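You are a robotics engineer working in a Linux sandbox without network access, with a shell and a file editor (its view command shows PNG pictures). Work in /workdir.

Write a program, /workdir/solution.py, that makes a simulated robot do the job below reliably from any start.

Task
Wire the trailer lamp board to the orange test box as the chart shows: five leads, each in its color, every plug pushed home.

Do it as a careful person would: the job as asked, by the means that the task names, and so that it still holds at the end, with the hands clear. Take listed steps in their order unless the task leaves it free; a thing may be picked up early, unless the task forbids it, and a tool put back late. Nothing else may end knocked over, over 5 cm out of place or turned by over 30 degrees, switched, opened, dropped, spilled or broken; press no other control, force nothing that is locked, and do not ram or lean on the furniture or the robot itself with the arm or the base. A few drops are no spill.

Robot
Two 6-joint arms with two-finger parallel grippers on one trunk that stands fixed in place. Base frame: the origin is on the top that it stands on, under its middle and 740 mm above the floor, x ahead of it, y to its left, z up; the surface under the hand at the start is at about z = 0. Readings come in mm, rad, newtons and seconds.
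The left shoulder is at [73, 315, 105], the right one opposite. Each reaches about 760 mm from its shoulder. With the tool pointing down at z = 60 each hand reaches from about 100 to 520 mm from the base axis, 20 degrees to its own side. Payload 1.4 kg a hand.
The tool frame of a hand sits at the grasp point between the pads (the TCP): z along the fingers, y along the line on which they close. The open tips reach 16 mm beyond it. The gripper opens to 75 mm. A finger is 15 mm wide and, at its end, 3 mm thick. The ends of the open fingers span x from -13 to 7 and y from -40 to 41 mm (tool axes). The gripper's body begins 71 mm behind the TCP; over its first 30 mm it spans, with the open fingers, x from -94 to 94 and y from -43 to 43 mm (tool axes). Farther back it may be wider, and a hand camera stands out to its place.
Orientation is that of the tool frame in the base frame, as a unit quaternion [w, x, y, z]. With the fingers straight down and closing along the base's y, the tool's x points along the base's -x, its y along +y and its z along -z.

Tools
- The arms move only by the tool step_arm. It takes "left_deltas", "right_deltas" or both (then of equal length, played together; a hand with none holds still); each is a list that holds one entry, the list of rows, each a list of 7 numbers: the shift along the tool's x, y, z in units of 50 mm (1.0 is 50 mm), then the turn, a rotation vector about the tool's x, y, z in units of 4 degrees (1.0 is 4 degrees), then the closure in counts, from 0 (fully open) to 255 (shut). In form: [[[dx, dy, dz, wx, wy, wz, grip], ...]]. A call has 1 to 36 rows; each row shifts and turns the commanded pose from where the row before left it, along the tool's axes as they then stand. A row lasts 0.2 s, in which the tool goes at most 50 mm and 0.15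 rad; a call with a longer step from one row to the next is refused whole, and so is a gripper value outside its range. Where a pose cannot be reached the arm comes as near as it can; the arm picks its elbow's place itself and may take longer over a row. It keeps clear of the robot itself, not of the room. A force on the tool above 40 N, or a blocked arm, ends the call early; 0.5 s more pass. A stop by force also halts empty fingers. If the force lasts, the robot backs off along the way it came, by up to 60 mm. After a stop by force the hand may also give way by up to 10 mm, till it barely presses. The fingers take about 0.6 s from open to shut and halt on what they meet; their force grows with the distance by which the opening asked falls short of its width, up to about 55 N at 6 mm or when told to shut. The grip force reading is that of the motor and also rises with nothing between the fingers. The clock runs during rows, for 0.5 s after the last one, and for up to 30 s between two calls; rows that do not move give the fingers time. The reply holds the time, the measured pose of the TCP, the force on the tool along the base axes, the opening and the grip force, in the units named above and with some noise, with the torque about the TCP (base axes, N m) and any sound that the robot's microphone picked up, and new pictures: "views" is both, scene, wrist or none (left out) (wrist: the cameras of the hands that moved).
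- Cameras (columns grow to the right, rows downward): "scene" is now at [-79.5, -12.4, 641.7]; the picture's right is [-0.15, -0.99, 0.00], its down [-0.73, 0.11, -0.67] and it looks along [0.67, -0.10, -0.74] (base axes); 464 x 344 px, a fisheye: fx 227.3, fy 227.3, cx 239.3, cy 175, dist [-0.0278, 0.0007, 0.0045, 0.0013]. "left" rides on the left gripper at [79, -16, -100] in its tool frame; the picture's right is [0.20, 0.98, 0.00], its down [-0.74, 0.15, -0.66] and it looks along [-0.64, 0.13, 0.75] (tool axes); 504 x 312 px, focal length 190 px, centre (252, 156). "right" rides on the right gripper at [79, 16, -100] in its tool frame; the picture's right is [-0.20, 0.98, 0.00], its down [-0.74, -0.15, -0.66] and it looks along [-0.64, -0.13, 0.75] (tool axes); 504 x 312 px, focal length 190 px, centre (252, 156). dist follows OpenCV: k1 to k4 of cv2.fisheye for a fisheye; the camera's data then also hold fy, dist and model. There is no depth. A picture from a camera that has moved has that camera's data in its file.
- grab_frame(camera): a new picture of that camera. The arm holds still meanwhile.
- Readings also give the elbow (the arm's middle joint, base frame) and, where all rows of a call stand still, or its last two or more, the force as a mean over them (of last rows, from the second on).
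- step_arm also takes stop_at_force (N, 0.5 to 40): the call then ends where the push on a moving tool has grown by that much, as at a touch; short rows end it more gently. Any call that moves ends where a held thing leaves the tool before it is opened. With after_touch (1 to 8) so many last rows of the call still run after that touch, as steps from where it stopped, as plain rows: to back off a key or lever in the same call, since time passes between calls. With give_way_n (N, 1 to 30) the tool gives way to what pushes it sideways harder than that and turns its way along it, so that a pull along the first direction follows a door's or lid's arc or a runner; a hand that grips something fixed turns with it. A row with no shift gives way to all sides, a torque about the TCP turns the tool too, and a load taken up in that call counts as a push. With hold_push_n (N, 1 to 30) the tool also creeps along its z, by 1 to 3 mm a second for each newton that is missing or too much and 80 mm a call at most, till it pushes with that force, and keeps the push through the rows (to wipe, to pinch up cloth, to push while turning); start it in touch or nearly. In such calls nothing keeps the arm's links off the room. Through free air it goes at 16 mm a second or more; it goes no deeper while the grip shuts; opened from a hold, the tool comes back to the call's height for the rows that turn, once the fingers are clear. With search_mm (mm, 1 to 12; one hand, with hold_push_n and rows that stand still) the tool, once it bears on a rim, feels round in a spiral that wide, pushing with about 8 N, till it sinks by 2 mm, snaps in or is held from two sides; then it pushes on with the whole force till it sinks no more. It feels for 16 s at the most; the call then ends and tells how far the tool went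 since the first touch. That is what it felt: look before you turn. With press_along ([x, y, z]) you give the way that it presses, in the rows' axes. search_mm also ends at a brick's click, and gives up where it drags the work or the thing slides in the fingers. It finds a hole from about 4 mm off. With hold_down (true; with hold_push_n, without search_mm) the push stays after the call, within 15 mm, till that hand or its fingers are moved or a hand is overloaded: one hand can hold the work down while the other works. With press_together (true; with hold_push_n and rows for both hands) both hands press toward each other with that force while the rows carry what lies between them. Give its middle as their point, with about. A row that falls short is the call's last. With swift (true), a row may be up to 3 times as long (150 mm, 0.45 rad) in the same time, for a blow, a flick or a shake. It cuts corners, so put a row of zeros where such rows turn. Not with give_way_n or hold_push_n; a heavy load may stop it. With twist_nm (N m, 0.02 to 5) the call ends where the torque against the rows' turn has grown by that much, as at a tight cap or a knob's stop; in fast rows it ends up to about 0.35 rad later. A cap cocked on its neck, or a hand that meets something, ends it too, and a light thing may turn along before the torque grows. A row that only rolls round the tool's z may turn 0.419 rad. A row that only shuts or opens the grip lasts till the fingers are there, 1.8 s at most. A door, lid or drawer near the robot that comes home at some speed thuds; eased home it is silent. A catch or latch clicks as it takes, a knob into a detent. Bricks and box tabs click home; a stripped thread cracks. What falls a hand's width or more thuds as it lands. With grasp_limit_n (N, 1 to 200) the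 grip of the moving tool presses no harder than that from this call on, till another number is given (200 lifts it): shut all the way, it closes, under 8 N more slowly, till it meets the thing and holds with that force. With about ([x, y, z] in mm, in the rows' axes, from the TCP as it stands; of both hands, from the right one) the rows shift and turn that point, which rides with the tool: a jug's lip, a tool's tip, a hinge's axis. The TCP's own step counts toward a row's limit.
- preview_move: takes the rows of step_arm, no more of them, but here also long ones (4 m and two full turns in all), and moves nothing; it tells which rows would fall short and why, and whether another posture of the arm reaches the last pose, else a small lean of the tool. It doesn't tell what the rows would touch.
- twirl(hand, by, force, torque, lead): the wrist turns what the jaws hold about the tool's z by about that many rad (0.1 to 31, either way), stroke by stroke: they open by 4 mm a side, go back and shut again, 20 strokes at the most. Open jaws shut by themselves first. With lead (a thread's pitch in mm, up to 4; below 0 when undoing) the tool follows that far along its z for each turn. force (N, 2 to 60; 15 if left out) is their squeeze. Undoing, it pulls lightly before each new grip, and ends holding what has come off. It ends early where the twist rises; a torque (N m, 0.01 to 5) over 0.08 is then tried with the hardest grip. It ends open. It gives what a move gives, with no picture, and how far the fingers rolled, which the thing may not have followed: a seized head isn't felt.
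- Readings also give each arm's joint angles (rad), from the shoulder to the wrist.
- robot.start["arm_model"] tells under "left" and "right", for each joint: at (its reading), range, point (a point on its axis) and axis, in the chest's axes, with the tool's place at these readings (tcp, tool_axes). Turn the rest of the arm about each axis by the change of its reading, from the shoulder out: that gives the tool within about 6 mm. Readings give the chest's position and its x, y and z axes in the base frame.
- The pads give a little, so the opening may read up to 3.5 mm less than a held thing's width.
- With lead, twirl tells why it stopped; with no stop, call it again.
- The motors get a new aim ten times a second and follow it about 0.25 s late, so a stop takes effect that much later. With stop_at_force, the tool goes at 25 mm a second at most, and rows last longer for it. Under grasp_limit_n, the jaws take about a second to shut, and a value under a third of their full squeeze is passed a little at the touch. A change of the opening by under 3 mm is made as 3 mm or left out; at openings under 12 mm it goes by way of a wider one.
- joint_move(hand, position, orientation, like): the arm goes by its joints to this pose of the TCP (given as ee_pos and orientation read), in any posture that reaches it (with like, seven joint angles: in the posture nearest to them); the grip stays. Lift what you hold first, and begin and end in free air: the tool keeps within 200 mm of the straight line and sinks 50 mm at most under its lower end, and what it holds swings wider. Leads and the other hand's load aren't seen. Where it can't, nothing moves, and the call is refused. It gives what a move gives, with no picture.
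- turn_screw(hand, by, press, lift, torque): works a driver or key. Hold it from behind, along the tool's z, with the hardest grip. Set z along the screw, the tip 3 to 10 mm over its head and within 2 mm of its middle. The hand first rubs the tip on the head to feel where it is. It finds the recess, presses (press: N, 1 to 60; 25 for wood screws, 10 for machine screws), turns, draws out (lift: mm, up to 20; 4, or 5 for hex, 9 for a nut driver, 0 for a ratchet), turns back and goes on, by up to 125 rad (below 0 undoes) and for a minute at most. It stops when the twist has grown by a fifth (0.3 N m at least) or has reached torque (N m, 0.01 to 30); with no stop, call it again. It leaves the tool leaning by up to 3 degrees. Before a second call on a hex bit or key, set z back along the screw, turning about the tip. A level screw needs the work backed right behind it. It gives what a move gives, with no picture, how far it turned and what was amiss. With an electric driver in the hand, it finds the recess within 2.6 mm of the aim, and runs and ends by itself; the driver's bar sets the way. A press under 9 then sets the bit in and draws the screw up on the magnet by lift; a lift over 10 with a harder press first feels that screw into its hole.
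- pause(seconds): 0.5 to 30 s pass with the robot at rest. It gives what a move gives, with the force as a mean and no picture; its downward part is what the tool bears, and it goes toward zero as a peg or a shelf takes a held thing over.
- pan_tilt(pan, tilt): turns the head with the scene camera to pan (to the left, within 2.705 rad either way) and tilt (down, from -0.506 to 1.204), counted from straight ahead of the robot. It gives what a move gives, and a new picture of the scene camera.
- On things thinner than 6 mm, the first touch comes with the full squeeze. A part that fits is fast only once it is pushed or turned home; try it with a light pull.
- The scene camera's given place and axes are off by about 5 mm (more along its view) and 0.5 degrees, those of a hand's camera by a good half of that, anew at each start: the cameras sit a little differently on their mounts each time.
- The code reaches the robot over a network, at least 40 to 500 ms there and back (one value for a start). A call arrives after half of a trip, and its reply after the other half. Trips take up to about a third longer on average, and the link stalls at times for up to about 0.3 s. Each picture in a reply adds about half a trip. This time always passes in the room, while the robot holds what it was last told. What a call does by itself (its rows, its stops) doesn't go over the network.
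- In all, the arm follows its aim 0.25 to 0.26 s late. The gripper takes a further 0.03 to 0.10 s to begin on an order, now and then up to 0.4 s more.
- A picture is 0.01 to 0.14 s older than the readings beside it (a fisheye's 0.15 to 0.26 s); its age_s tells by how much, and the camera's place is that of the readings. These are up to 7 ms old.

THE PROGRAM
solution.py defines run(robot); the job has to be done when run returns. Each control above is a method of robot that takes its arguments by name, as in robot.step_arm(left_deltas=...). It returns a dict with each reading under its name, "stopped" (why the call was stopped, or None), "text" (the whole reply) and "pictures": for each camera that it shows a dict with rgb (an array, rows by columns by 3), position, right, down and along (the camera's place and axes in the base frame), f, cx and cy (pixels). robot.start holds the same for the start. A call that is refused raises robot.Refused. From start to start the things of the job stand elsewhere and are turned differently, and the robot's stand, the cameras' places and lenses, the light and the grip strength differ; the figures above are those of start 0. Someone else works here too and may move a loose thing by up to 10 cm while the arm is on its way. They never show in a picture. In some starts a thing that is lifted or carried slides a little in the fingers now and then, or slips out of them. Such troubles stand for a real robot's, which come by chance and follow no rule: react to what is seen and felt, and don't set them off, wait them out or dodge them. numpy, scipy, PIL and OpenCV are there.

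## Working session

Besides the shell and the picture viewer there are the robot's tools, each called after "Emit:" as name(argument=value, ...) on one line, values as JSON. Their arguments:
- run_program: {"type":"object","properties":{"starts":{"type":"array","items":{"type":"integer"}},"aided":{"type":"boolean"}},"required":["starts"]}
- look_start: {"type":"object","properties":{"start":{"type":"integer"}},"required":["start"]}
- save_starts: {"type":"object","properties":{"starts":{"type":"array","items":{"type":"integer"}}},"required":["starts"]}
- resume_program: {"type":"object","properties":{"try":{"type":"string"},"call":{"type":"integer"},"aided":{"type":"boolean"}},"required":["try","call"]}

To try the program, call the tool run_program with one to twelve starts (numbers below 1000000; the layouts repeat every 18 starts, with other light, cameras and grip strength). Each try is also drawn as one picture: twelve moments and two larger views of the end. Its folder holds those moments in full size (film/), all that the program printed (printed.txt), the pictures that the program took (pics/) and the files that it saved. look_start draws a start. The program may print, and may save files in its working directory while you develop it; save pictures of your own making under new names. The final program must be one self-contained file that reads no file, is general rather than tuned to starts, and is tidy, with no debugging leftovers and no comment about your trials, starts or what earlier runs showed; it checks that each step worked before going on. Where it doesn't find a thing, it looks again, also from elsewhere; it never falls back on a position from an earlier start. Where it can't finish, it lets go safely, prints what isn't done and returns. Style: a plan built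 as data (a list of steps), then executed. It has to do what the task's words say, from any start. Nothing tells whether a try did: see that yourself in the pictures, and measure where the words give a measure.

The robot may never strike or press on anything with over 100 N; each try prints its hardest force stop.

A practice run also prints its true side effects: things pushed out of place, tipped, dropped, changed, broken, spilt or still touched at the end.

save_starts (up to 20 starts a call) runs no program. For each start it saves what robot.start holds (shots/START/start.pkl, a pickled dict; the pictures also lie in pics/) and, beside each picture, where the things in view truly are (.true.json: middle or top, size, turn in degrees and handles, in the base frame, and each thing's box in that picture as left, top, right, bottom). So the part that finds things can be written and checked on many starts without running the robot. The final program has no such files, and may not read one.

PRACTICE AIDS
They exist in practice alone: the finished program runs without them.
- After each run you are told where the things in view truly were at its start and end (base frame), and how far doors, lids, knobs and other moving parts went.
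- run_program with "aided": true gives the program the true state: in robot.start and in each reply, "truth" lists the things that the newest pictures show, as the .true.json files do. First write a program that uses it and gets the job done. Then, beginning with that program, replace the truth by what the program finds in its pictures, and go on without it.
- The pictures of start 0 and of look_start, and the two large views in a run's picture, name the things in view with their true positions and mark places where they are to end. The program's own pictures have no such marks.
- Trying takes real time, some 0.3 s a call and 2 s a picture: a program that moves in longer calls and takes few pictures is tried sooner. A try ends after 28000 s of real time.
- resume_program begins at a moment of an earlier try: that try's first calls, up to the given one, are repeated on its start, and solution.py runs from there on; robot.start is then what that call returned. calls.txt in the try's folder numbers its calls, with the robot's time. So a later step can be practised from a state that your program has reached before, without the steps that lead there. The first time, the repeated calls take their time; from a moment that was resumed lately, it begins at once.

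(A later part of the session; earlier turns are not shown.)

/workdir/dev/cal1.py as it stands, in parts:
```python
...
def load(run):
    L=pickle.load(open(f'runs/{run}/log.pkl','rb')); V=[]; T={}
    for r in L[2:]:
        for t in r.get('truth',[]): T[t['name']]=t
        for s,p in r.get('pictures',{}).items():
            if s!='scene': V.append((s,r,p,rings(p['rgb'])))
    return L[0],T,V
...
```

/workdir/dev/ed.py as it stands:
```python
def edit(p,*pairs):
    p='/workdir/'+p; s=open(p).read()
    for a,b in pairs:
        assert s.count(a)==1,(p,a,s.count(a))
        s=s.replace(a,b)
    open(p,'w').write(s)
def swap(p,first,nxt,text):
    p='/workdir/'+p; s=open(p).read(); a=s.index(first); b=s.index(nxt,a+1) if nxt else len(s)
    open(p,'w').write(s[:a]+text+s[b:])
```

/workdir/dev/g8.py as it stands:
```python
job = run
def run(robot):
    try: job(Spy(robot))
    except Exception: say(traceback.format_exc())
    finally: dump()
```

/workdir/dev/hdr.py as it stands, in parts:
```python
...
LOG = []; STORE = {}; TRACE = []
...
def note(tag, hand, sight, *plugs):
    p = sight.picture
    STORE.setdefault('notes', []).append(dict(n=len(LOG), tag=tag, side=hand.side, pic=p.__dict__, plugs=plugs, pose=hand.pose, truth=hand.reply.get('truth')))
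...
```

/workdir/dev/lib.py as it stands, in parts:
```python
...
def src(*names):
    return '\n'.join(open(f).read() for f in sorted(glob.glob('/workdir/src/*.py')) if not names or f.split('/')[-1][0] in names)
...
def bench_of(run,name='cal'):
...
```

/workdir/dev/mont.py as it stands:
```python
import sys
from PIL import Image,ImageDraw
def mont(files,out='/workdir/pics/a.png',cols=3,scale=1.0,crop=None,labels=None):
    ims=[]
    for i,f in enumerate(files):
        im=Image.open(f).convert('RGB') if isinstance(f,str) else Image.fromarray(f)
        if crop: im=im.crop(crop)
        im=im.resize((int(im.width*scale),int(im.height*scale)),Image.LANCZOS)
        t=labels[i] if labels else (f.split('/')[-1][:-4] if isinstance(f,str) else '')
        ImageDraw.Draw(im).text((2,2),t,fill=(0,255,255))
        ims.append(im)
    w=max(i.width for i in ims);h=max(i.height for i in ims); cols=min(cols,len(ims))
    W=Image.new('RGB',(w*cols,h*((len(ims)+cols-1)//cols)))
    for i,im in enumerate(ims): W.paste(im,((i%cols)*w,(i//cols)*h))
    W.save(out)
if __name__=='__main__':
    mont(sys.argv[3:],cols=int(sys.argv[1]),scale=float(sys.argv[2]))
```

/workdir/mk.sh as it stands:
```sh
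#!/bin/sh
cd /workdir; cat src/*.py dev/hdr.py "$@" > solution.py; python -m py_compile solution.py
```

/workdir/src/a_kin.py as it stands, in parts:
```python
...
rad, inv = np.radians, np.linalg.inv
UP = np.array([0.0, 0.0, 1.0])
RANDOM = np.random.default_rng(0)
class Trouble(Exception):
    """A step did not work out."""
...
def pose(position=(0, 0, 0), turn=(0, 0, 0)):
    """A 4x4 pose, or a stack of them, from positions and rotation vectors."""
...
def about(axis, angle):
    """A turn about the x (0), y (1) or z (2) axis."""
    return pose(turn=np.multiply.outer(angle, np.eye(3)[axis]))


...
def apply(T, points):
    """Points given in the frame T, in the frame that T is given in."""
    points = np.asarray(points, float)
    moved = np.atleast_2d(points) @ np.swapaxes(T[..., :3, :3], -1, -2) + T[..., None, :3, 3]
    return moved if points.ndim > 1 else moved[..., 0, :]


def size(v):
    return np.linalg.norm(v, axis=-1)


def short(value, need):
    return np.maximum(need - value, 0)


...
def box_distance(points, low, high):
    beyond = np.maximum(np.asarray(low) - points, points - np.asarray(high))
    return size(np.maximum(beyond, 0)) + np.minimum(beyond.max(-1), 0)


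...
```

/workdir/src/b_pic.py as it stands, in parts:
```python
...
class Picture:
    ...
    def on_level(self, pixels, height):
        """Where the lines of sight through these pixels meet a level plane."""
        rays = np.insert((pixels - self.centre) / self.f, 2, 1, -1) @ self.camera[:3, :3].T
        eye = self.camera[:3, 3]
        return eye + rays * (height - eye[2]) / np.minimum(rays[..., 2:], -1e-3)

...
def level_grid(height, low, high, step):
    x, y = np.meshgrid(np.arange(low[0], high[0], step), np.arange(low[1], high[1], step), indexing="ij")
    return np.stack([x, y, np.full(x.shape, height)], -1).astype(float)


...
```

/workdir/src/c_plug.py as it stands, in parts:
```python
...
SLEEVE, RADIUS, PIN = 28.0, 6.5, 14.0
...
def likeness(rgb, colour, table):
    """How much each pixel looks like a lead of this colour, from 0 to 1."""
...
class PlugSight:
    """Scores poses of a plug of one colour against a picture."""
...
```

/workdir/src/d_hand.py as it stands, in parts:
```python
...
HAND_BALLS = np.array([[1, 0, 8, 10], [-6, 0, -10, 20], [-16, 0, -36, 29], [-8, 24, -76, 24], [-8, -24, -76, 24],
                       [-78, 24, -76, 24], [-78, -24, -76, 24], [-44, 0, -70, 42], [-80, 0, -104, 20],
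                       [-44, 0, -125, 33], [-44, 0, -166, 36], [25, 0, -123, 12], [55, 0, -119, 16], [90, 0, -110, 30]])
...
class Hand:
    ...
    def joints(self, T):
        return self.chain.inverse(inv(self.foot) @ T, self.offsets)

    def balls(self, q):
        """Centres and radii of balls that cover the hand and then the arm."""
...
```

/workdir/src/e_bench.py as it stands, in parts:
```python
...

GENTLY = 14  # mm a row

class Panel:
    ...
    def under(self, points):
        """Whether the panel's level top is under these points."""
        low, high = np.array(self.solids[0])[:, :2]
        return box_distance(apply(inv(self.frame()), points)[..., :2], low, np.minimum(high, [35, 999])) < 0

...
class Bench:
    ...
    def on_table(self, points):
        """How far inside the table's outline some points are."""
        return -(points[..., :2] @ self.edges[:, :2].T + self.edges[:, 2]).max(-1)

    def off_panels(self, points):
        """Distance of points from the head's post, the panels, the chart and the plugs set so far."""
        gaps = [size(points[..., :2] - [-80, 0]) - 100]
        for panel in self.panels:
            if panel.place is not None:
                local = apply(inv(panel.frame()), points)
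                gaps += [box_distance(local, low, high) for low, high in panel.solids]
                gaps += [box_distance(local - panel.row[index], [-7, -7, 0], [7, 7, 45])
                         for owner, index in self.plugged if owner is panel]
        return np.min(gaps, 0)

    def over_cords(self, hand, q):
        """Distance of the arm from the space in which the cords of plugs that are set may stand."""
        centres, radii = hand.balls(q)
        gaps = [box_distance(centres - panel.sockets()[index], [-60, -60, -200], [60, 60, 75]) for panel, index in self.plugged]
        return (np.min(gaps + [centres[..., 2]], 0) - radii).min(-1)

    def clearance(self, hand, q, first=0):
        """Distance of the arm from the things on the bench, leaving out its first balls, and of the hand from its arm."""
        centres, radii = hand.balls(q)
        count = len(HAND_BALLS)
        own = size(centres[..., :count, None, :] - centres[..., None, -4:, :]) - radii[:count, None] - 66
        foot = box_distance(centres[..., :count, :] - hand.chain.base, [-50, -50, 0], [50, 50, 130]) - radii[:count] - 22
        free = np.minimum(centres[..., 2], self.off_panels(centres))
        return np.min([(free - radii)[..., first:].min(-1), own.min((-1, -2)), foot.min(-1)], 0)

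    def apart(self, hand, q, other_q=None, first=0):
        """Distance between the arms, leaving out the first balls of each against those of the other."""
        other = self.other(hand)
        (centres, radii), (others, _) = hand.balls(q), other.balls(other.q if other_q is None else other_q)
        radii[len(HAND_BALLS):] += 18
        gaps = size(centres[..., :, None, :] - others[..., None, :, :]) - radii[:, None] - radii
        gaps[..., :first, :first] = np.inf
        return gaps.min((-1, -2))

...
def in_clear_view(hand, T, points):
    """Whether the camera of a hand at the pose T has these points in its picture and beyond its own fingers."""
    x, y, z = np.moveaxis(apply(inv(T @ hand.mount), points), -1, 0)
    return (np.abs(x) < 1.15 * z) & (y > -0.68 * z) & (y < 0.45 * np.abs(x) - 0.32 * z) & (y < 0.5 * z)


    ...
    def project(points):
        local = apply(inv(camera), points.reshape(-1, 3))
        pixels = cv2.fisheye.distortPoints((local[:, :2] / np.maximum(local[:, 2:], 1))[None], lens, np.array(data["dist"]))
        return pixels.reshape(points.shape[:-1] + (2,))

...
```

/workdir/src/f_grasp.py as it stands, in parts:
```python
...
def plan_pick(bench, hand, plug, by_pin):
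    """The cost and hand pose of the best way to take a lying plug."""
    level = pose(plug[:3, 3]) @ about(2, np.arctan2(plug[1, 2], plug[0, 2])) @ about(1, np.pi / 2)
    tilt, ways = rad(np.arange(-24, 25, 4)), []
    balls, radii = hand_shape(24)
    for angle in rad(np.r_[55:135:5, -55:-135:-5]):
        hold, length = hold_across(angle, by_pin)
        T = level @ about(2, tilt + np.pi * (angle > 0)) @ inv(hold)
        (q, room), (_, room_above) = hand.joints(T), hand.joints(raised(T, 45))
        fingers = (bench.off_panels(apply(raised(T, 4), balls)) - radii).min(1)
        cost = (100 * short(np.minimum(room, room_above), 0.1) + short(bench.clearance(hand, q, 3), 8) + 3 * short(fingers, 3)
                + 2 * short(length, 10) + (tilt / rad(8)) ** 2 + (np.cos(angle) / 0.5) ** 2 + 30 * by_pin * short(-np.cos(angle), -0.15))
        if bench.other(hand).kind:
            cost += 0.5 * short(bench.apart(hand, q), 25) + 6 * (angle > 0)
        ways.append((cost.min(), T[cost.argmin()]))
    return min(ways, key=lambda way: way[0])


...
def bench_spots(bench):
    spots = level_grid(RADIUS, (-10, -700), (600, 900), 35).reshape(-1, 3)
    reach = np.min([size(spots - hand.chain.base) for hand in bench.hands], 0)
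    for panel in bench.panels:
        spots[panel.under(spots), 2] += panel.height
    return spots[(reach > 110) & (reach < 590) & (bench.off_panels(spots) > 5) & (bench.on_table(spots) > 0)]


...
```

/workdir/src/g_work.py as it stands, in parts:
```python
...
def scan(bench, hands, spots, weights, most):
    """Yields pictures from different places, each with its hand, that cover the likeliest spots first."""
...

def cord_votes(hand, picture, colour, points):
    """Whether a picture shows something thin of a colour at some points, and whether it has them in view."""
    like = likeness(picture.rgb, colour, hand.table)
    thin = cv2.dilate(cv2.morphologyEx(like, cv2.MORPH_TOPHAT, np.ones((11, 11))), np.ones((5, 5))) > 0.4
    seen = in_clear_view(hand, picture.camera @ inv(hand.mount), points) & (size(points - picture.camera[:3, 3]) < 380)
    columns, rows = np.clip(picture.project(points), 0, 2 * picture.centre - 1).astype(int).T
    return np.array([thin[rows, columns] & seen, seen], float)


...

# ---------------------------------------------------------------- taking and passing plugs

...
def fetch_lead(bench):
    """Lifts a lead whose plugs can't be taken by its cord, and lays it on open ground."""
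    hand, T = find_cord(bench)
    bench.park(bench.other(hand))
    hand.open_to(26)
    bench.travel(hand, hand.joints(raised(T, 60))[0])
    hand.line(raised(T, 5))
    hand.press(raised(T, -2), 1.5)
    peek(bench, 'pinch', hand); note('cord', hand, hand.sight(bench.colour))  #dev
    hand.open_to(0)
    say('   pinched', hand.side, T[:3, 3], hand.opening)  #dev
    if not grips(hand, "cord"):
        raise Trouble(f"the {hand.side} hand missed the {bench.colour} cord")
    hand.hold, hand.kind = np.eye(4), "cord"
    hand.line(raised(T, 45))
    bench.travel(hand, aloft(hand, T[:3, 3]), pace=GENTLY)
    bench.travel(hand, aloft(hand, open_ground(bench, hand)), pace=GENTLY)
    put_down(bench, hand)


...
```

```bash
cd /workdir; cp -r src old/src_037; cat > /tmp/e.py <<'E'
exec(open('/workdir/dev/ed.py').read())
edit('src/e_bench.py',
('gaps = [size(points[..., :2] - [-80, 0]) - 100]','gaps = [size(points[..., :2] - TRUNK) - 85]'),
('GENTLY = 14  # mm a row','TRUNK = np.array([-50.0, 0.0])\nGENTLY = 14  # mm a row'),
('''"""Distance of points from the head's post, the panels''','''"""Distance of points from the trunk, the panels'''),
('''        foot = box_distance(centres[..., :count, :] - hand.chain.base, [-50, -50, 0], [50, 50, 130]) - radii[:count] - 22
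''','''        feet = [box_distance(centres[..., :count, :] - arm.chain.base, [-50, -50, 0], [50, 50, 130]) - radii[:count] - 22 for arm in self.hands]
'''),
('own.min((-1, -2)), foot.min(-1)], 0)','own.min((-1, -2)), np.min(feet, (0, -1))], 0)'),
('radii[len(HAND_BALLS):] += 18','radii[len(HAND_BALLS):] += 22'))
edit('src/f_grasp.py',
('''        cost = (100 * short(np.minimum(room, room_above), 0.1) + short(bench.clearance(hand, q, 3), 8) + 3 * short(fingers, 3)
''','''        forearm = size(hand.balls(q)[0][:, len(HAND_BALLS) + 1:, :2] - TRUNK).min(1) - 160
        clearance = np.minimum(bench.clearance(hand, q, 3), forearm)
        cost = (100 * short(np.minimum(room, room_above), 0.1) + short(clearance, 8) + 2 * short(clearance, 0) + 3 * short(fingers, 3)
                + 60 * short(-q[:, 2], -2.55)
'''))
swap('src/g_work.py','def cord_votes','# ---------------------------------------------------------------- taking','''def cord_votes(bench, hand, picture, colour, points):
    """Whether a picture shows something thin of a colour at some points, and whether it could: white is lost among the board's labels."""
    like = likeness(picture.rgb, colour, hand.table)
    thin = cv2.dilate(cv2.morphologyEx(like, cv2.MORPH_TOPHAT, np.ones((11, 11))), np.ones((5, 5))) > 0.4
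    pixels = np.clip(picture.project(points), 0, 2 * picture.centre - 1)
    seen = in_clear_view(hand, picture.camera @ inv(hand.mount), points) & (size(points - picture.camera[:3, 3]) < 380)
    if colour == "white":
        seen &= ~bench.board.under(picture.on_level(pixels, bench.board.height))
    columns, rows = pixels.astype(int).T
    return [thin[rows, columns] & seen, seen]


def find_cord(bench):
    """A hand and its pose for pinching the cord of the lead at hand where several pictures agree on it, away from the leads that are set."""
    space = np.vstack([level_grid(height, (0, -700), (620, 900), 5).reshape(-1, 3) for height in range(2, 140, 5)])
    gaps = bench.off_panels(space)
    space = space[(gaps > 8) & ((gaps < 80) | (space[:, 2] < 5)) & (bench.on_table(space) > 0)]
    spots, tally, colours = bench_spots(bench), 0, [bench.colour, *set(bench.plugged.values())]
    weights = 0.1 + np.exp(-(bench.off_panels(spots) / 100) ** 2)
    for most in (10, 3, 3):
        for hand, picture in scan(bench, bench.hands, spots, weights, most):
            tally = tally + np.array([cord_votes(bench, hand, picture, colour, space) for colour in colours], np.float32)
            note('cord', hand, PlugSight(picture, bench.colour, hand.table))  #dev
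        shares = tally[:, 0] / (tally[:, 1] + 1.5)
        best = np.argsort(-shares[0])[:300]
        spots, weights = space[best], shares[0, best] ** 4
    cord, ways = space[shares[0] > 0.6], []
    avoided = np.vstack([space[(shares[1:] > 0.6).any(0)], *[place for (_, kind), place in bench.missed if kind == "cord"]])
    STORE.setdefault('cords', []).append((len(LOG), space[shares[0] > 0.4], tally[0][:, shares[0] > 0.4]))  #dev
    for point in RANDOM.permutation(cord)[:40]:
        spreads, axes = np.linalg.eigh(np.cov(cord[size(cord - point) < 22, :2].T, bias=True))
        centre = np.maximum(cord[size(cord - point) < 12].mean(0) - 5 * UP, [-np.inf, -np.inf, RADIUS])
        along = pose(centre) @ about(2, np.arctan2(*axes[::-1, 1])) @ about(1, np.pi / 2) @ pose([0, 0, 18])
        risk = 35 - size(avoided - centre).min(initial=35) + 4 * RANDOM.random()
        for hand in bench.hands if spreads[1] > 40 + 2 * spreads[0] else []:
            cost, T = plan_pick(bench, hand, along, False)
            ways.append((cost + risk + 0.3 * short(bench.over_cords(hand, hand.joints(T)[0]), 0), hand, T))
    say('   cord', len(cord), shares[0].max(), np.sort([way[0] for way in ways])[:6])  #dev
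    if not ways or min(way[0] for way in ways) > 45:
        raise Trouble(f"the {bench.colour} cord isn't seen where it can be taken")
    return min(ways, key=lambda way: way[0])[1:]


''')
edit('src/g_work.py',('''    hand, T = find_cord(bench)
''','''    hand, T = find_cord(bench)
    bench.missed.append(((hand, "cord"), apply(T, [0, 0, 9])))
'''))
E
python3 /tmp/e.py; sed -n 40,60p dev/lib.py; cat > dev/t_pick.py <<'E'
exec(open('/workdir/dev/lib.py').read()); exec(src())
say=lambda *a:None
import re
for i in range(18):
    run=[r for r in sorted(glob.glob('/workdir/runs/02[67]_start*/cal.pkl')) if int(r.split('start')[1].split('/')[0])%18==i]
    if not run: print(i,'none'); continue
    run=run[-1].split('/')[3]; b=bench_of(run)
    tr=[json.load(open(f)) for f in glob.glob(f'/workdir/shots/{i}/pics/*.true.json')]
    seen={}
    for t in tr:
        for x in (t if isinstance(t,list) else t.get('things',[])):
            if 'plug' in x['name']: seen[(x['name'],tuple(x['centre']))]=x
    print(i,run,len(seen))
    break
print(tr[0] if tr else None)
E
python3 dev/t_pick.py | cut -c1-600
```

```text
    b.robot.pan_tilt=b.robot.pause=lambda **k:None; b.robot.grab_frame=lambda **k:dict(pictures=dict(scene=pickle.load(open(f'/workdir/pics/head{int(run.split("start")[1])%18}.pkl','rb'))))
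    b.edges=d['edges'] if 'edges' in d else table_edges(*head_view(b,0)); return b
def jq(r,side): return np.array(r[side+'_joint angles'])[Chain.JOINTS]
0 027_start18 8
{'time_s': 0.0, 'things': [{'name': 'white test lead', 'centre': [333.0, 497.0, 2.0], 'corners': [[229.0, 486.0, 6.0], [238.0, 455.0, 6.0], [425.0, 510.0, 2.0], [418.0, 530.0, 2.0]], 'top_z': 6.0, 'box': [80, 205, 98, 251]}, {'name': 'white bullet plug', 'centre': [206.0, 479.0, 7.0], 'size': [13.0, 13.0, 52.0], 'yaw': 106.0, 'tilt': 90, 'foot_top_z': [0.0, 13.0], 'box': [82, 248, 88, 259]}, {'name': 'white bullet plug', 'centre': [215.0, 448.0, 7.0], 'size': [13.0, 13.0, 52.0], 'yaw': 106.0, 'tilt': 90, 'foot_top_z': [0.0, 13.0], 'box': [90, 246, 96, 260]}, {'name': 'brown test lead', 'centre
```

```bash
cd /workdir; cat > dev/t_pick.py <<'E'
exec(open('/workdir/dev/lib.py').read()); exec(src())
say=lambda *a:None
import re
old={}
exec('\n'.join(open(f).read() for f in sorted(glob.glob('/workdir/old/src_037/*.py'))),old)
n=0
for p in sorted(glob.glob('/workdir/runs/027_start*/cal.pkl')):
    run=p.split('/')[3]; b=bench_of(run); ob=old['Bench'].__new__(old['Bench']); ob.__dict__.update(b.__dict__)
    for m in re.finditer(r'\[(\d+)\] pick (\w+) (\w+) (\w+) \[(.*?)\] \[(.*?)\]',open(f'/workdir/runs/{run}/out.txt').read()):
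        c=np.array(m[5].split(),float); d=np.array(m[6].split(),float); h=b.left if m[3]=='left' else b.right
        plug=pose(c)@about(2,np.arctan2(d[1],d[0]))@about(1,np.pi/2)
        c1=plan_pick(b,h,plug,m[4]=='pin')[0]; c0=old['plan_pick'](ob,h,plug,m[4]=='pin')[0]; n+=1
        if c1-c0>1.5: print(run,m[1],m[2],m[3],m[4],c,d,round(c0,1),round(c1,1))
print(n)
E
python3 dev/t_pick.py
```

```text
027_start18 67 brown right pin [ 212.3 -353.2    6.5] [-0.9 -0.4] 1.0 3.0
027_start26 169 brown left sleeve [ 83.4 -10.3   6.5] [-1.   0.2] 0.5 3.3
180
```

```bash
cd /workdir; ./mk.sh dev/g8.py; python3 -c "import solution"; du -sh runs; df -h . | tail -1
```

```text
9.9G	runs
/dev/vda        252G   12G   70G  15% /
```

Emit:
run_program(starts=[100,101,102,103,104,105,106,107,108,109,110,111])

```text
start 100: the program ran to its end; ended at 2409 s after 922 calls; force stops 0; side effects: none; picture: runs/038_start100/film.png
truly, at the start (base frame, mm): white test lead middle [432.0, 800.0, 2.0]; brown test lead middle [522.0, -44.0, 2.0]; brown bullet plug middle [404.0, -93.0, 7.0], turned 120.0 degrees; brown bullet plug middle [420.0, -121.0, 7.0], turned 120.0 degrees; yellow test lead middle [504.0, 705.0, 2.0]; yellow bullet plug middle [377.0, 721.0, 7.0], turned 90.0 degrees; yellow bullet plug middle [377.0, 689.0, 7.0], turned 90.0 degrees; green test lead middle [400.0, -259.0, 2.0]; green bullet plug middle [286.0, -201.0, 7.0], turned 70.0 degrees; green bullet plug middle [275.0, -231.0, 6.0], turned 70.0 degrees; blue test lead middle [471.0, 602.0, 2.0]; blue bullet plug middle [346.0, 630.0, 7.0], turned 84.0 degrees; blue bullet plug middle [343.0, 598.0, 7.0], turned 84.0 degrees; five way test box middle [270.0, 240.0, 24.0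], turned -90.0 degrees
truly, at the end (base frame, mm): white test lead middle [318.0, 237.0, 76.0]; white bullet plug middle [282.0, 340.0, 60.0], turned -62.0 degrees; white bullet plug middle [400.0, 237.0, 51.0], turned -156.0 degrees; brown test lead middle [389.0, 244.0, 65.0]; brown bullet plug middle [282.0, 290.0, 60.0], turned 98.0 degrees; yellow test lead middle [360.0, 272.0, 71.0]; yellow bullet plug middle [282.0, 240.0, 60.0], turned 98.0 degrees; green test lead middle [318.0, 88.0, 55.0]; blue test lead middle [384.0, 200.0, 70.0]; blue bullet plug middle [403.0, 307.0, 51.0], turned -167.0 degrees; five way test box middle [270.0, 240.0, 24.0], turned -90.0 degrees; trailer lamp board middle [418.0, 236.0, 46.0], turned -93.0 degrees; wiring chart middle [605.0, 240.0, 133.0], turned -90.0 degrees
hand_over: the brown plug has turned in the right hand
take_other_end: the right hand missed the yellow plug
All five leads are wired.

start 101: the program ran to its end; ended at 2663 s after 890 calls; force stops 0; side effects: none; picture: runs/038_start101/film.png
truly, at the start (base frame, mm): white test lead middle [463.0, 633.0, 2.0]; white bullet plug middle [337.0, 656.0, 7.0], turned 87.0 degrees; white bullet plug middle [336.0, 624.0, 6.0], turned 87.0 degrees; brown test lead middle [412.0, -237.0, 2.0]; brown bullet plug middle [299.0, -296.0, 7.0], turned 111.0 degrees; yellow test lead middle [405.0, 475.0, 2.0]; yellow bullet plug middle [293.0, 447.0, 7.0], turned 87.0 degrees; yellow bullet plug middle [291.0, 415.0, 7.0], turned 87.0 degrees; green test lead middle [376.0, -441.0, 2.0]; green bullet plug middle [260.0, -387.0, 7.0], turned 72.0 degrees; blue test lead middle [514.0, 431.0, 2.0]; blue bullet plug middle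 [386.0, 442.0, 7.0], turned 92.0 degrees; blue bullet plug middle [388.0, 410.0, 7.0], turned 92.0 degrees; trailer lamp board middle [413.0, 98.0, 46.0], turned -90.0 degrees; five way test box middle [270.0, 90.0, 24.0], turned -90.0 degrees; wiring chart middle [594.0, 103.0, 133.0], turned -91.0 degrees
truly, at the end (base frame, mm): white test lead middle [317.0, 91.0, 81.0]; white bullet plug middle [282.0, 190.0, 60.0], turned -8.0 degrees; brown test lead middle [371.0, 123.0, 65.0]; brown bullet plug middle [282.0, 140.0, 60.0], turned 117.0 degrees; yellow test lead middle [340.0, 163.0, 60.0]; yellow bullet plug middle [396.0, 248.0, 51.0], turned -121.0 degrees; yellow bullet plug middle [282.0, 90.0, 60.0], turned -4.0 degrees; green test lead middle [380.0, -24.0, 64.0]; blue test lead middle [375.0, 61.0, 66.0]; blue bullet plug middle [396.0, 168.0, 51.0], turned -145.0 degrees; five way test box middle [270.0, 90.0, 24.0], turned -90.0 degrees; trailer lamp board middle [413.0, 98.0, 46.0], turned -90.0 degrees
take_other_end: the right hand missed the green plug
hand_over: the brown plug has turned in the right hand
All five leads are wired.

start 102: the program ran to its end; ended at 2943 s after 980 calls; force stops 1, the hardest at 40 N; side effects: none; picture: runs/038_start102/film.png
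truly, at the start (base frame, mm): white test lead middle [376.0, 665.0, 2.0]; white bullet plug middle [256.0, 708.0, 7.0], turned 78.0 degrees; white bullet plug middle [249.0, 677.0, 7.0], turned 78.0 degrees; brown test lead middle [443.0, -287.0, 2.0]; brown bullet plug middle [353.0, -197.0, 7.0], turned 52.0 degrees; brown bullet plug middle [333.0, -223.0, 7.0], turned 52.0 degrees; yellow test lead middle [430.0, 553.0, 3.0]; yellow bullet plug middle [300.0, 535.0, 6.0], turned 106.0 degrees; yellow bullet plug middle [317.0, 505.0, 6.0], turned 99.0 degrees; green test lead middle [375.0, -229.0, 6.0]; blue test lead middle [469.0, 557.0, 5.0]; blue bullet plug middle [352.0, 619.0, 6.0], turned 70.0 degrees; blue bullet plug middle [346.0, 578.0, 7.0], turned 71.0 degrees; trailer lamp board middle [409.0, 138.0, 46.0], turned -90.0 degrees
truly, at the end (base frame, mm): white test lead middle [292.0, 179.0, 80.0]; white bullet plug middle [391.0, 139.0, 51.0], turned -2.0 degrees; white bullet plug middle [282.0, 240.0, 60.0], turned -6.0 degrees; brown test lead middle [376.0, 104.0, 84.0]; brown bullet plug middle [390.0, 69.0, 51.0], turned -130.0 degrees; brown bullet plug middle [282.0, 190.0, 60.0], turned -24.0 degrees; yellow test lead middle [331.0, 223.0, 95.0]; yellow bullet plug middle [282.0, 140.0, 60.0], turned 4.0 degrees; yellow bullet plug middle [392.0, 289.0, 51.0], turned -133.0 degrees; green test lead middle [377.0, 50.0, 71.0]; green bullet plug middle [282.0, 90.0, 60.0], turned 84.0 degrees; green bullet plug middle [390.0, -12.0, 51.0], turned 82.0 degrees; blue test lead middle [346.0, 113.0, 77.0]; blue bullet plug middle [282.0, 40.0, 60.0], turned -49.0 degrees; blue bullet plug middle [391.0, 209.0, 51.0], turned 56.0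 degrees; five way test box middle [270.0, 140.0, 24.0], turned -90.0 degrees
take_other_end: no white plug is seen where it can be taken
take_other_end: no white plug is seen where it can be taken
take_other_end: no white plug is seen where it can be taken
take_other_end: no white plug is seen where it can be taken
All five leads are wired.

start 103: the program ran to its end; ended at 2558 s after 888 calls; force stops 0; side effects: none; picture: runs/038_start103/film.png
truly, at the start (base frame, mm): white test lead middle [390.0, 592.0, 2.0]; white bullet plug middle [274.0, 538.0, 7.0], turned 122.0 degrees; white bullet plug middle [291.0, 511.0, 6.0], turned 122.0 degrees; brown test lead middle [469.0, -277.0, 6.0]; brown bullet plug middle [348.0, -289.0, 8.0], turned -96.0 degrees; brown bullet plug middle [344.0, -309.0, 7.0], turned -70.0 degrees; yellow test lead middle [591.0, 488.0, 2.0]; yellow bullet plug middle [491.0, 570.0, 7.0], turned 61.0 degrees; yellow bullet plug middle [476.0, 540.0, 6.0], turned 60.0 degrees; green test lead middle [509.0, -278.0, 4.0]; green bullet plug middle [397.0, -217.0, 6.0], turned 69.0 degrees; green bullet plug middle [386.0, -246.0, 6.0], turned 72.0 degrees; blue test lead middle [594.0, 532.0, 5.0]; trailer lamp board middle [410.0, 90.0, 46.0], turned -90.0 degrees; wiring chart middle [592.0, 55.0, 133.0], turned -92.0 degrees; five way test box middle [270.0, 90.0, 24.0], turned -90.0 degrees
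truly, at the end (base frame, mm): white test lead middle [321.0, 89.0, 83.0]; white bullet plug middle [392.0, 90.0, 51.0], turned -86.0 degrees; brown test lead middle [381.0, 111.0, 68.0]; brown bullet plug middle [392.0, 20.0, 51.0], turned -162.0 degrees; yellow test lead middle [381.0, 112.0, 75.0]; yellow bullet plug middle [283.0, 90.0, 60.0], turned -175.0 degrees; green test lead middle [380.0, -43.0, 69.0]; green bullet plug middle [282.0, 40.0, 60.0], turned 160.0 degrees; green bullet plug middle [392.0, -60.0, 51.0], turned -12.0 degrees; blue test lead middle [377.0, 57.0, 76.0]; blue bullet plug middle [392.0, 161.0, 51.0], turned 52.0 degrees; blue bullet plug middle [282.0, -10.0, 60.0], turned 149.0 degrees; five way test box middle [270.0, 90.0, 24.0], turned -90.0 degrees; trailer lamp board middle [410.0, 90.0, 46.0], turned -90.0 degrees
take_other_end: no yellow plug is seen where it can be taken
All five leads are wired.

start 104: the program ran to its end; ended at 2584 s after 908 calls; force stops 0; side effects: none; picture: runs/038_start104/film.png
truly, at the start (base frame, mm): white test lead middle [337.0, 553.0, 2.0]; brown test lead middle [334.0, -234.0, 2.0]; brown bullet plug middle [217.0, -182.0, 6.0], turned 73.0 degrees; brown bullet plug middle [208.0, -213.0, 7.0], turned 73.0 degrees; yellow test lead middle [354.0, 465.0, 2.0]; green test lead middle [568.0, -222.0, 2.0]; green bullet plug middle [442.0, -244.0, 6.0], turned 107.0 degrees; green bullet plug middle [451.0, -275.0, 7.0], turned 107.0 degrees; blue test lead middle [547.0, 360.0, 2.0]; blue bullet plug middle [423.0, 388.0, 7.0], turned 85.0 degrees; blue bullet plug middle [420.0, 356.0, 7.0], turned 85.0 degrees; trailer lamp board middle [364.0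, 97.0, 46.0], turned -89.0 degrees; wiring chart middle [559.0, 93.0, 133.0], turned -91.0 degrees; five way test box middle [220.0, 90.0, 24.0], turned -90.0 degrees
truly, at the end (base frame, mm): white test lead middle [334.0, 118.0, 75.0]; white bullet plug middle [346.0, 97.0, 51.0], turned -102.0 degrees; brown test lead middle [287.0, 33.0, 57.0]; brown bullet plug middle [348.0, 27.0, 51.0], turned 113.0 degrees; yellow test lead middle [316.0, 139.0, 71.0]; yellow bullet plug middle [343.0, 247.0, 51.0], turned -87.0 degrees; green test lead middle [337.0, -45.0, 80.0]; green bullet plug middle [350.0, -53.0, 51.0], turned 163.0 degrees; blue test lead middle [345.0, 35.0, 89.0]; blue bullet plug middle [345.0, 167.0, 51.0], turned -28.0 degrees; five way test box middle [220.0, 90.0, 24.0], turned -90.0 degrees; trailer lamp board middle [364.0, 97.0, 46.0], turned -89.0 degrees
hand_over: the green plug has turned in the right hand
insert: something holds the left hand back
hand_over: the blue plug has turned in the right hand
All five leads are wired.

start 105: the program ran to its end; ended at 2945 s after 1200 calls; force stops 0; side effects: none; picture: runs/038_start105/film.png
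truly, at the start (base frame, mm): white test lead middle [574.0, 676.0, 2.0]; white bullet plug middle [446.0, 673.0, 7.0], turned 99.0 degrees; white bullet plug middle [451.0, 641.0, 6.0], turned 99.0 degrees; brown test lead middle [557.0, -179.0, 2.0]; brown bullet plug middle [439.0, -130.0, 7.0], turned 75.0 degrees; brown bullet plug middle [431.0, -161.0, 6.0], turned 75.0 degrees; yellow test lead middle [428.0, 492.0, 2.0]; yellow bullet plug middle [301.0, 505.0, 7.0], turned 91.0 degrees; yellow bullet plug middle [302.0, 473.0, 7.0], turned 91.0 degrees; green test lead middle [447.0, -279.0, 2.0]; green bullet plug middle [326.0, -321.0, 7.0], turned 117.0 degrees; green bullet plug middle [341.0, -350.0, 7.0], turned 117.0 degrees; blue test lead middle [373.0, 563.0, 2.0]; blue bullet plug middle [249.0, 594.0, 6.0], turned 83.0 degrees; blue bullet plug middle [246.0, 563.0, 6.0], turned 83.0 degrees; five way test box middle [270.0, 140.0, 24.0], turned -90.0 degrees
truly, at the end (base frame, mm): white test lead middle [363.0, 144.0, 76.0]; white bullet plug middle [395.0, 137.0, 52.0], turned -122.0 degrees; brown test lead middle [319.0, 108.0, 68.0]; brown bullet plug middle [393.0, 67.0, 51.0], turned -126.0 degrees; yellow test lead middle [387.0, 188.0, 74.0]; yellow bullet plug middle [398.0, 287.0, 51.0], turned -136.0 degrees; green test lead middle [309.0, 19.0, 66.0]; green bullet plug middle [391.0, -13.0, 51.0], turned 147.0 degrees; blue test lead middle [368.0, 102.0, 62.0]; blue bullet plug middle [396.0, 207.0, 51.0], turned -107.0 degrees; five way test box middle [270.0, 140.0, 24.0], turned -90.0 degrees; trailer lamp board middle [413.0, 136.0, 46.0], turned -91.0 degrees
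hand_over: the brown plug has turned in the right hand
insert: the brown plug doesn't go home in the lamp board
insert: the brown plug doesn't go home in the lamp board
hand_over: the brown plug has turned in the right hand
All five leads are wired.

start 106: the program ran to its end; ended at 3632 s after 1295 calls; force stops 0; side effects: none; picture: runs/038_start106/film.png
truly, at the start (base frame, mm): white test lead middle [388.0, 790.0, 2.0]; brown test lead middle [562.0, -188.0, 3.0]; brown bullet plug middle [464.0, -106.0, 7.0], turned 57.0 degrees; brown bullet plug middle [446.0, -134.0, 7.0], turned 57.0 degrees; yellow test lead middle [592.0, 573.0, 2.0]; yellow bullet plug middle [467.0, 602.0, 7.0], turned 85.0 degrees; yellow bullet plug middle [464.0, 570.0, 7.0], turned 85.0 degrees; green test lead middle [406.0, -176.0, 2.0]; green bullet plug middle [283.0, -210.0, 7.0], turned 98.0 degrees; blue test lead middle [365.0, 608.0, 2.0]; blue bullet plug middle [240.0, 596.0, 7.0], turned 97.0 degrees; trailer lamp board middle [410.0, 240.0, 46.0], turned -90.0 degrees; five way test box middle [270.0, 240.0, 24.0], turned -90.0 degrees; wiring chart middle [592.0, 206.0, 133.0], turned -90.0 degrees
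truly, at the end (base frame, mm): white test lead middle [399.0, 50.0, 119.0]; white bullet plug middle [380.0, -44.0, 7.0], turned 161.0 degrees; brown test lead middle [407.0, 229.0, 85.0]; brown bullet plug middle [404.0, 173.0, 51.0], turned -1.0 degrees; brown bullet plug middle [347.0, 178.0, 95.0], turned 122.0 degrees; yellow test lead middle [391.0, 125.0, 104.0]; yellow bullet plug middle [344.0, 102.0, 20.0], turned 134.0 degrees; yellow bullet plug middle [330.0, 89.0, 15.0], turned 173.0 degrees; green test lead middle [381.0, 83.0, 79.0]; green bullet plug middle [284.0, 101.0, 78.0], turned 45.0 degrees; blue test lead middle [365.0, 167.0, 78.0]; blue bullet plug middle [253.0, 63.0, 70.0], turned 21.0 degrees; trailer lamp board middle [425.0, 242.0, 46.0], turned -93.0 degrees; five way test box middle [315.0, 147.0, 49.0], turned -129.0 degrees; wiring chart middle [592.0, 206.0, 133.0], turned -90.0 degrees
insert: the blue plug doesn't go home in the lamp board
take_other_end: the right hand missed the yellow plug
take_loose_end: no white plug is seen where it can be taken
take_other_end: the white plug is no longer where it was seen
take_other_end: the white plug is no longer where it was seen
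take_other_end: no white plug is seen where it can be taken
take_other_end: no white plug is seen where it can be taken
hand_over: the left hand can't take the white plug over
hand_over: the left hand can't take the white plug over
hand_over: the left hand can't take the white plug over
take_other_end: the left arm was stopped: stopped in row 17 (left hand): the arm was blocked; the commanded pose is now the measured one
take_other_end: the left arm was stopped: stopped in row 9 (left hand): the arm was blocked; the commanded pose is now the measured one
take_other_end: the left arm was stopped: stopped in row 9 (left hand): the arm was blocked; the commanded pose is now the measured one
take_other_end: the left arm was stopped: stopped in row 9 (left hand): the arm was blocked; the commanded pose is now the measured one
take_lead: the right hand missed the white plug
take_lead: the left arm was stopped: stopped in row 34 (left hand): the arm was blocked; the commanded pose is now the measured one
take_other_end: the left arm was stopped: stopped in row 9 (left hand): the arm was blocked; the commanded pose is now the measured one
take_other_end: the left arm was stopped: stopped in row 9 (left hand): the arm was blocked; the commanded pose is now the measured one
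take_other_end: the left arm was stopped: stopped in row 9 (left hand): the arm was blocked; the commanded pose is now the measured one
take_other_end: the left arm was stopped: stopped in row 12 (left hand): the arm was blocked; the commanded pose is now the measured one
Not done: the white plug in GROUND of the test box; the white plug in GROUND of the lamp board

start 107: the program ran to its end; ended at 2684 s after 895 calls; force stops 1, the hardest at 40 N; side effects: none; picture: runs/038_start107/film.png
truly, at the start (base frame, mm): white test lead middle [565.0, 713.0, 2.0]; white bullet plug middle [438.0, 710.0, 7.0], turned 98.0 degrees; white bullet plug middle [442.0, 678.0, 6.0], turned 98.0 degrees; brown test lead middle [405.0, -336.0, 2.0]; brown bullet plug middle [317.0, -243.0, 7.0], turned 53.0 degrees; brown bullet plug middle [297.0, -268.0, 7.0], turned 50.0 degrees; yellow test lead middle [577.0, 431.0, 2.0]; green test lead middle [500.0, -374.0, 4.0]; green bullet plug middle [373.0, -352.0, 7.0], turned 85.0 degrees; green bullet plug middle [375.0, -400.0, 7.0], turned 98.0 degrees; blue test lead middle [426.0, 599.0, 2.0]; blue bullet plug middle [305.0, 556.0, 7.0], turned 117.0 degrees
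truly, at the end (base frame, mm): white test lead middle [337.0, 161.0, 66.0]; white bullet plug middle [401.0, 148.0, 51.0], turned -155.0 degrees; brown test lead middle [347.0, 106.0, 50.0]; brown bullet plug middle [404.0, 78.0, 51.0], turned -156.0 degrees; yellow test lead middle [371.0, 191.0, 73.0]; yellow bullet plug middle [393.0, 298.0, 51.0], turned -56.0 degrees; green test lead middle [383.0, 23.0, 69.0]; green bullet plug middle [408.0, -1.0, 51.0], turned 154.0 degrees; blue test lead middle [380.0, 105.0, 70.0]; blue bullet plug middle [397.0, 218.0, 51.0], turned -140.0 degrees; five way test box middle [270.0, 140.0, 24.0], turned -90.0 degrees; trailer lamp board middle [419.0, 149.0, 46.0], turned -87.0 degrees
All five leads are wired.

start 108: the program ran to its end; ended at 2625 s after 844 calls; force stops 2, the hardest at 40 N; side effects: none; picture: runs/038_start108/film.png
truly, at the start (base frame, mm): white test lead middle [333.0, 497.0, 2.0]; white bullet plug middle [206.0, 479.0, 7.0], turned 106.0 degrees; white bullet plug middle [215.0, 448.0, 7.0], turned 106.0 degrees; brown test lead middle [335.0, -290.0, 6.0]; brown bullet plug middle [213.0, -320.0, 7.0], turned 109.0 degrees; brown bullet plug middle [223.0, -350.0, 7.0], turned 109.0 degrees; yellow test lead middle [420.0, 562.0, 2.0]; yellow bullet plug middle [293.0, 551.0, 7.0], turned 101.0 degrees; yellow bullet plug middle [299.0, 521.0, 7.0], turned 109.0 degrees; green test lead middle [486.0, -372.0, 2.0]; green bullet plug middle [382.0, -298.0, 7.0], turned 62.0 degrees; green bullet plug middle [367.0, -326.0, 6.0], turned 62.0 degrees; blue test lead middle [537.0, 323.0, 2.0]; trailer lamp board middle [368.0, 38.0, 46.0], turned -89.0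 degrees; wiring chart middle [545.0, 32.0, 133.0], turned -90.0 degrees; five way test box middle [220.0, 40.0, 24.0], turned -90.0 degrees
truly, at the end (base frame, mm): white test lead middle [272.0, 42.0, 80.0]; white bullet plug middle [350.0, 38.0, 51.0], turned -89.0 degrees; brown test lead middle [316.0, 69.0, 73.0]; brown bullet plug middle [351.0, -32.0, 51.0], turned 111.0 degrees; yellow test lead middle [336.0, 82.0, 67.0]; yellow bullet plug middle [347.0, 188.0, 51.0], turned -125.0 degrees; green test lead middle [319.0, -64.0, 65.0]; green bullet plug middle [353.0, -112.0, 51.0], turned 159.0 degrees; blue test lead middle [308.0, 18.0, 73.0]; blue bullet plug middle [348.0, 108.0, 51.0], turned -136.0 degrees; five way test box middle [220.0, 40.0, 24.0], turned -90.0 degrees
hand_over: the brown plug has turned in the right hand
hand_over: the green plug has turned in the right hand
All five leads are wired.

start 109: the program ran to its end; ended at 2152 s after 800 calls; force stops 0; side effects: none; picture: runs/038_start109/film.png
truly, at the start (base frame, mm): white test lead middle [458.0, 668.0, 4.0]; white bullet plug middle [332.0, 703.0, 6.0], turned 80.0 degrees; white bullet plug middle [333.0, 668.0, 6.0], turned 81.0 degrees; brown test lead middle [631.0, -245.0, 2.0]; brown bullet plug middle [504.0, -253.0, 7.0], turned 86.0 degrees; yellow test lead middle [495.0, 654.0, 5.0]; yellow bullet plug middle [369.0, 632.0, 6.0], turned 105.0 degrees; yellow bullet plug middle [379.0, 603.0, 6.0], turned 104.0 degrees; green test lead middle [449.0, -296.0, 2.0]; green bullet plug middle [324.0, -330.0, 7.0], turned 125.0 degrees; green bullet plug middle [342.0, -356.0, 7.0], turned 125.0 degrees; blue test lead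 middle [586.0, 607.0, 2.0]; blue bullet plug middle [470.0, 552.0, 7.0], turned 123.0 degrees; trailer lamp board middle [415.0, 142.0, 46.0], turned -89.0 degrees
truly, at the end (base frame, mm): white test lead middle [286.0, 152.0, 78.0]; white bullet plug middle [282.0, 240.0, 60.0], turned -127.0 degrees; white bullet plug middle [397.0, 141.0, 51.0], turned -55.0 degrees; brown test lead middle [387.0, 162.0, 65.0]; brown bullet plug middle [282.0, 190.0, 60.0], turned 136.0 degrees; brown bullet plug middle [399.0, 71.0, 51.0], turned 87.0 degrees; yellow test lead middle [355.0, 174.0, 71.0]; yellow bullet plug middle [393.0, 291.0, 51.0], turned -126.0 degrees; yellow bullet plug middle [282.0, 140.0, 60.0], turned -174.0 degrees; green test lead middle [390.0, 4.0, 72.0]; green bullet plug middle [282.0, 90.0, 60.0], turned 68.0 degrees; green bullet plug middle [400.0, -9.0, 51.0], turned 124.0 degrees; blue test lead middle [327.0, 114.0, 86.0]; blue bullet plug middle [396.0, 211.0, 51.0], turned -142.0 degrees; blue bullet plug middle [282.0, 40.0, 60.0], turned 45.0 degrees; five way test box middle [270.0, 140.0, 24.0], turned -90.0 degrees
All five leads are wired.

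start 110: the program ran to its end; ended at 2759 s after 989 calls; force stops 0; side effects: none; picture: runs/038_start110/film.png
truly, at the start (base frame, mm): white test lead middle [404.0, 593.0, 2.0]; brown test lead middle [454.0, -202.0, 2.0]; brown bullet plug middle [337.0, -151.0, 7.0], turned 73.0 degrees; brown bullet plug middle [328.0, -181.0, 6.0], turned 73.0 degrees; yellow test lead middle [486.0, 670.0, 2.0]; green test lead middle [403.0, -335.0, 2.0]; green bullet plug middle [282.0, -293.0, 7.0], turned 78.0 degrees; green bullet plug middle [276.0, -324.0, 6.0], turned 78.0 degrees; blue test lead middle [510.0, 419.0, 2.0]; blue bullet plug middle [401.0, 487.0, 7.0], turned 65.0 degrees; blue bullet plug middle [388.0, 458.0, 7.0], turned 65.0 degrees; trailer lamp board middle [410.0, 140.0, 46.0], turned -90.0 degrees; five way test box middle [257.0, 140.0, 24.0], turned -90.0 degrees; wiring chart middle [610.0, 138.0, 133.0], turned -90.0 degrees
truly, at the end (base frame, mm): white test lead middle [322.0, 138.0, 69.0]; white bullet plug middle [269.0, 240.0, 60.0], turned -118.0 degrees; white bullet plug middle [392.0, 140.0, 51.0], turned 88.0 degrees; brown test lead middle [375.0, 149.0, 68.0]; brown bullet plug middle [270.0, 190.0, 60.0], turned 82.0 degrees; brown bullet plug middle [392.0, 70.0, 51.0], turned 24.0 degrees; yellow test lead middle [341.0, 186.0, 84.0]; yellow bullet plug middle [269.0, 140.0, 60.0], turned 0.0 degrees; yellow bullet plug middle [392.0, 290.0, 51.0], turned -63.0 degrees; green test lead middle [359.0, 1.0, 62.0]; green bullet plug middle [269.0, 90.0, 60.0], turned 9.0 degrees; blue test lead middle [373.0, 93.0, 65.0]; blue bullet plug middle [269.0, 40.0, 60.0], turned -92.0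 degrees; blue bullet plug middle [392.0, 210.0, 51.0], turned -111.0 degrees; five way test box middle [257.0, 140.0, 24.0], turned -90.0 degrees; trailer lamp board middle [410.0, 140.0, 46.0], turned -90.0 degrees
insert: the blue plug doesn't go home in the lamp board
All five leads are wired.

start 111: the program ran to its end; ended at 2981 s after 1187 calls; force stops 0; side effects: none; picture: runs/038_start111/film.png
truly, at the start (base frame, mm): white test lead middle [407.0, 621.0, 2.0]; white bullet plug middle [288.0, 574.0, 6.0], turned 119.0 degrees; white bullet plug middle [304.0, 546.0, 7.0], turned 119.0 degrees; brown test lead middle [608.0, -166.0, 2.0]; brown bullet plug middle [506.0, -242.0, 7.0], turned 119.0 degrees; yellow test lead middle [478.0, 419.0, 2.0]; yellow bullet plug middle [368.0, 483.0, 7.0], turned 67.0 degrees; yellow bullet plug middle [355.0, 454.0, 7.0], turned 67.0 degrees; green test lead middle [579.0, -403.0, -17.0]; green bullet plug middle [482.0, -328.0, 7.0], turned 57.0 degrees; green bullet plug middle [464.0, -356.0, 7.0], turned 57.0 degrees; blue test lead middle [507.0, 522.0, 2.0]; blue bullet plug middle [386.0, 563.0, 7.0], turned 78.0 degrees; blue bullet plug middle [379.0, 532.0, 7.0], turned 78.0 degrees; trailer lamp board middle [410.0, 140.0, 46.0], turned -90.0 degrees
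truly, at the end (base frame, mm): white test lead middle [309.0, 147.0, 78.0]; white bullet plug middle [276.0, 244.0, 60.0], turned -119.0 degrees; white bullet plug middle [392.0, 140.0, 51.0], turned 148.0 degrees; brown test lead middle [382.0, 164.0, 73.0]; brown bullet plug middle [277.0, 194.0, 60.0], turned 75.0 degrees; yellow test lead middle [383.0, 198.0, 92.0]; yellow bullet plug middle [392.0, 290.0, 51.0], turned -135.0 degrees; yellow bullet plug middle [277.0, 145.0, 60.0], turned 50.0 degrees; green test lead middle [336.0, 27.0, 62.0]; blue test lead middle [299.0, 127.0, 88.0]; blue bullet plug middle [392.0, 210.0, 51.0], turned -101.0 degrees; five way test box middle [265.0, 144.0, 24.0], turned -89.0 degrees; trailer lamp board middle [410.0, 140.0, 46.0], turned -90.0 degrees
insert: the white plug doesn't go home in the lamp board
insert: the white plug doesn't go home in the lamp board
take_loose_end: no white plug is seen where it can be taken
All five leads are wired.
```

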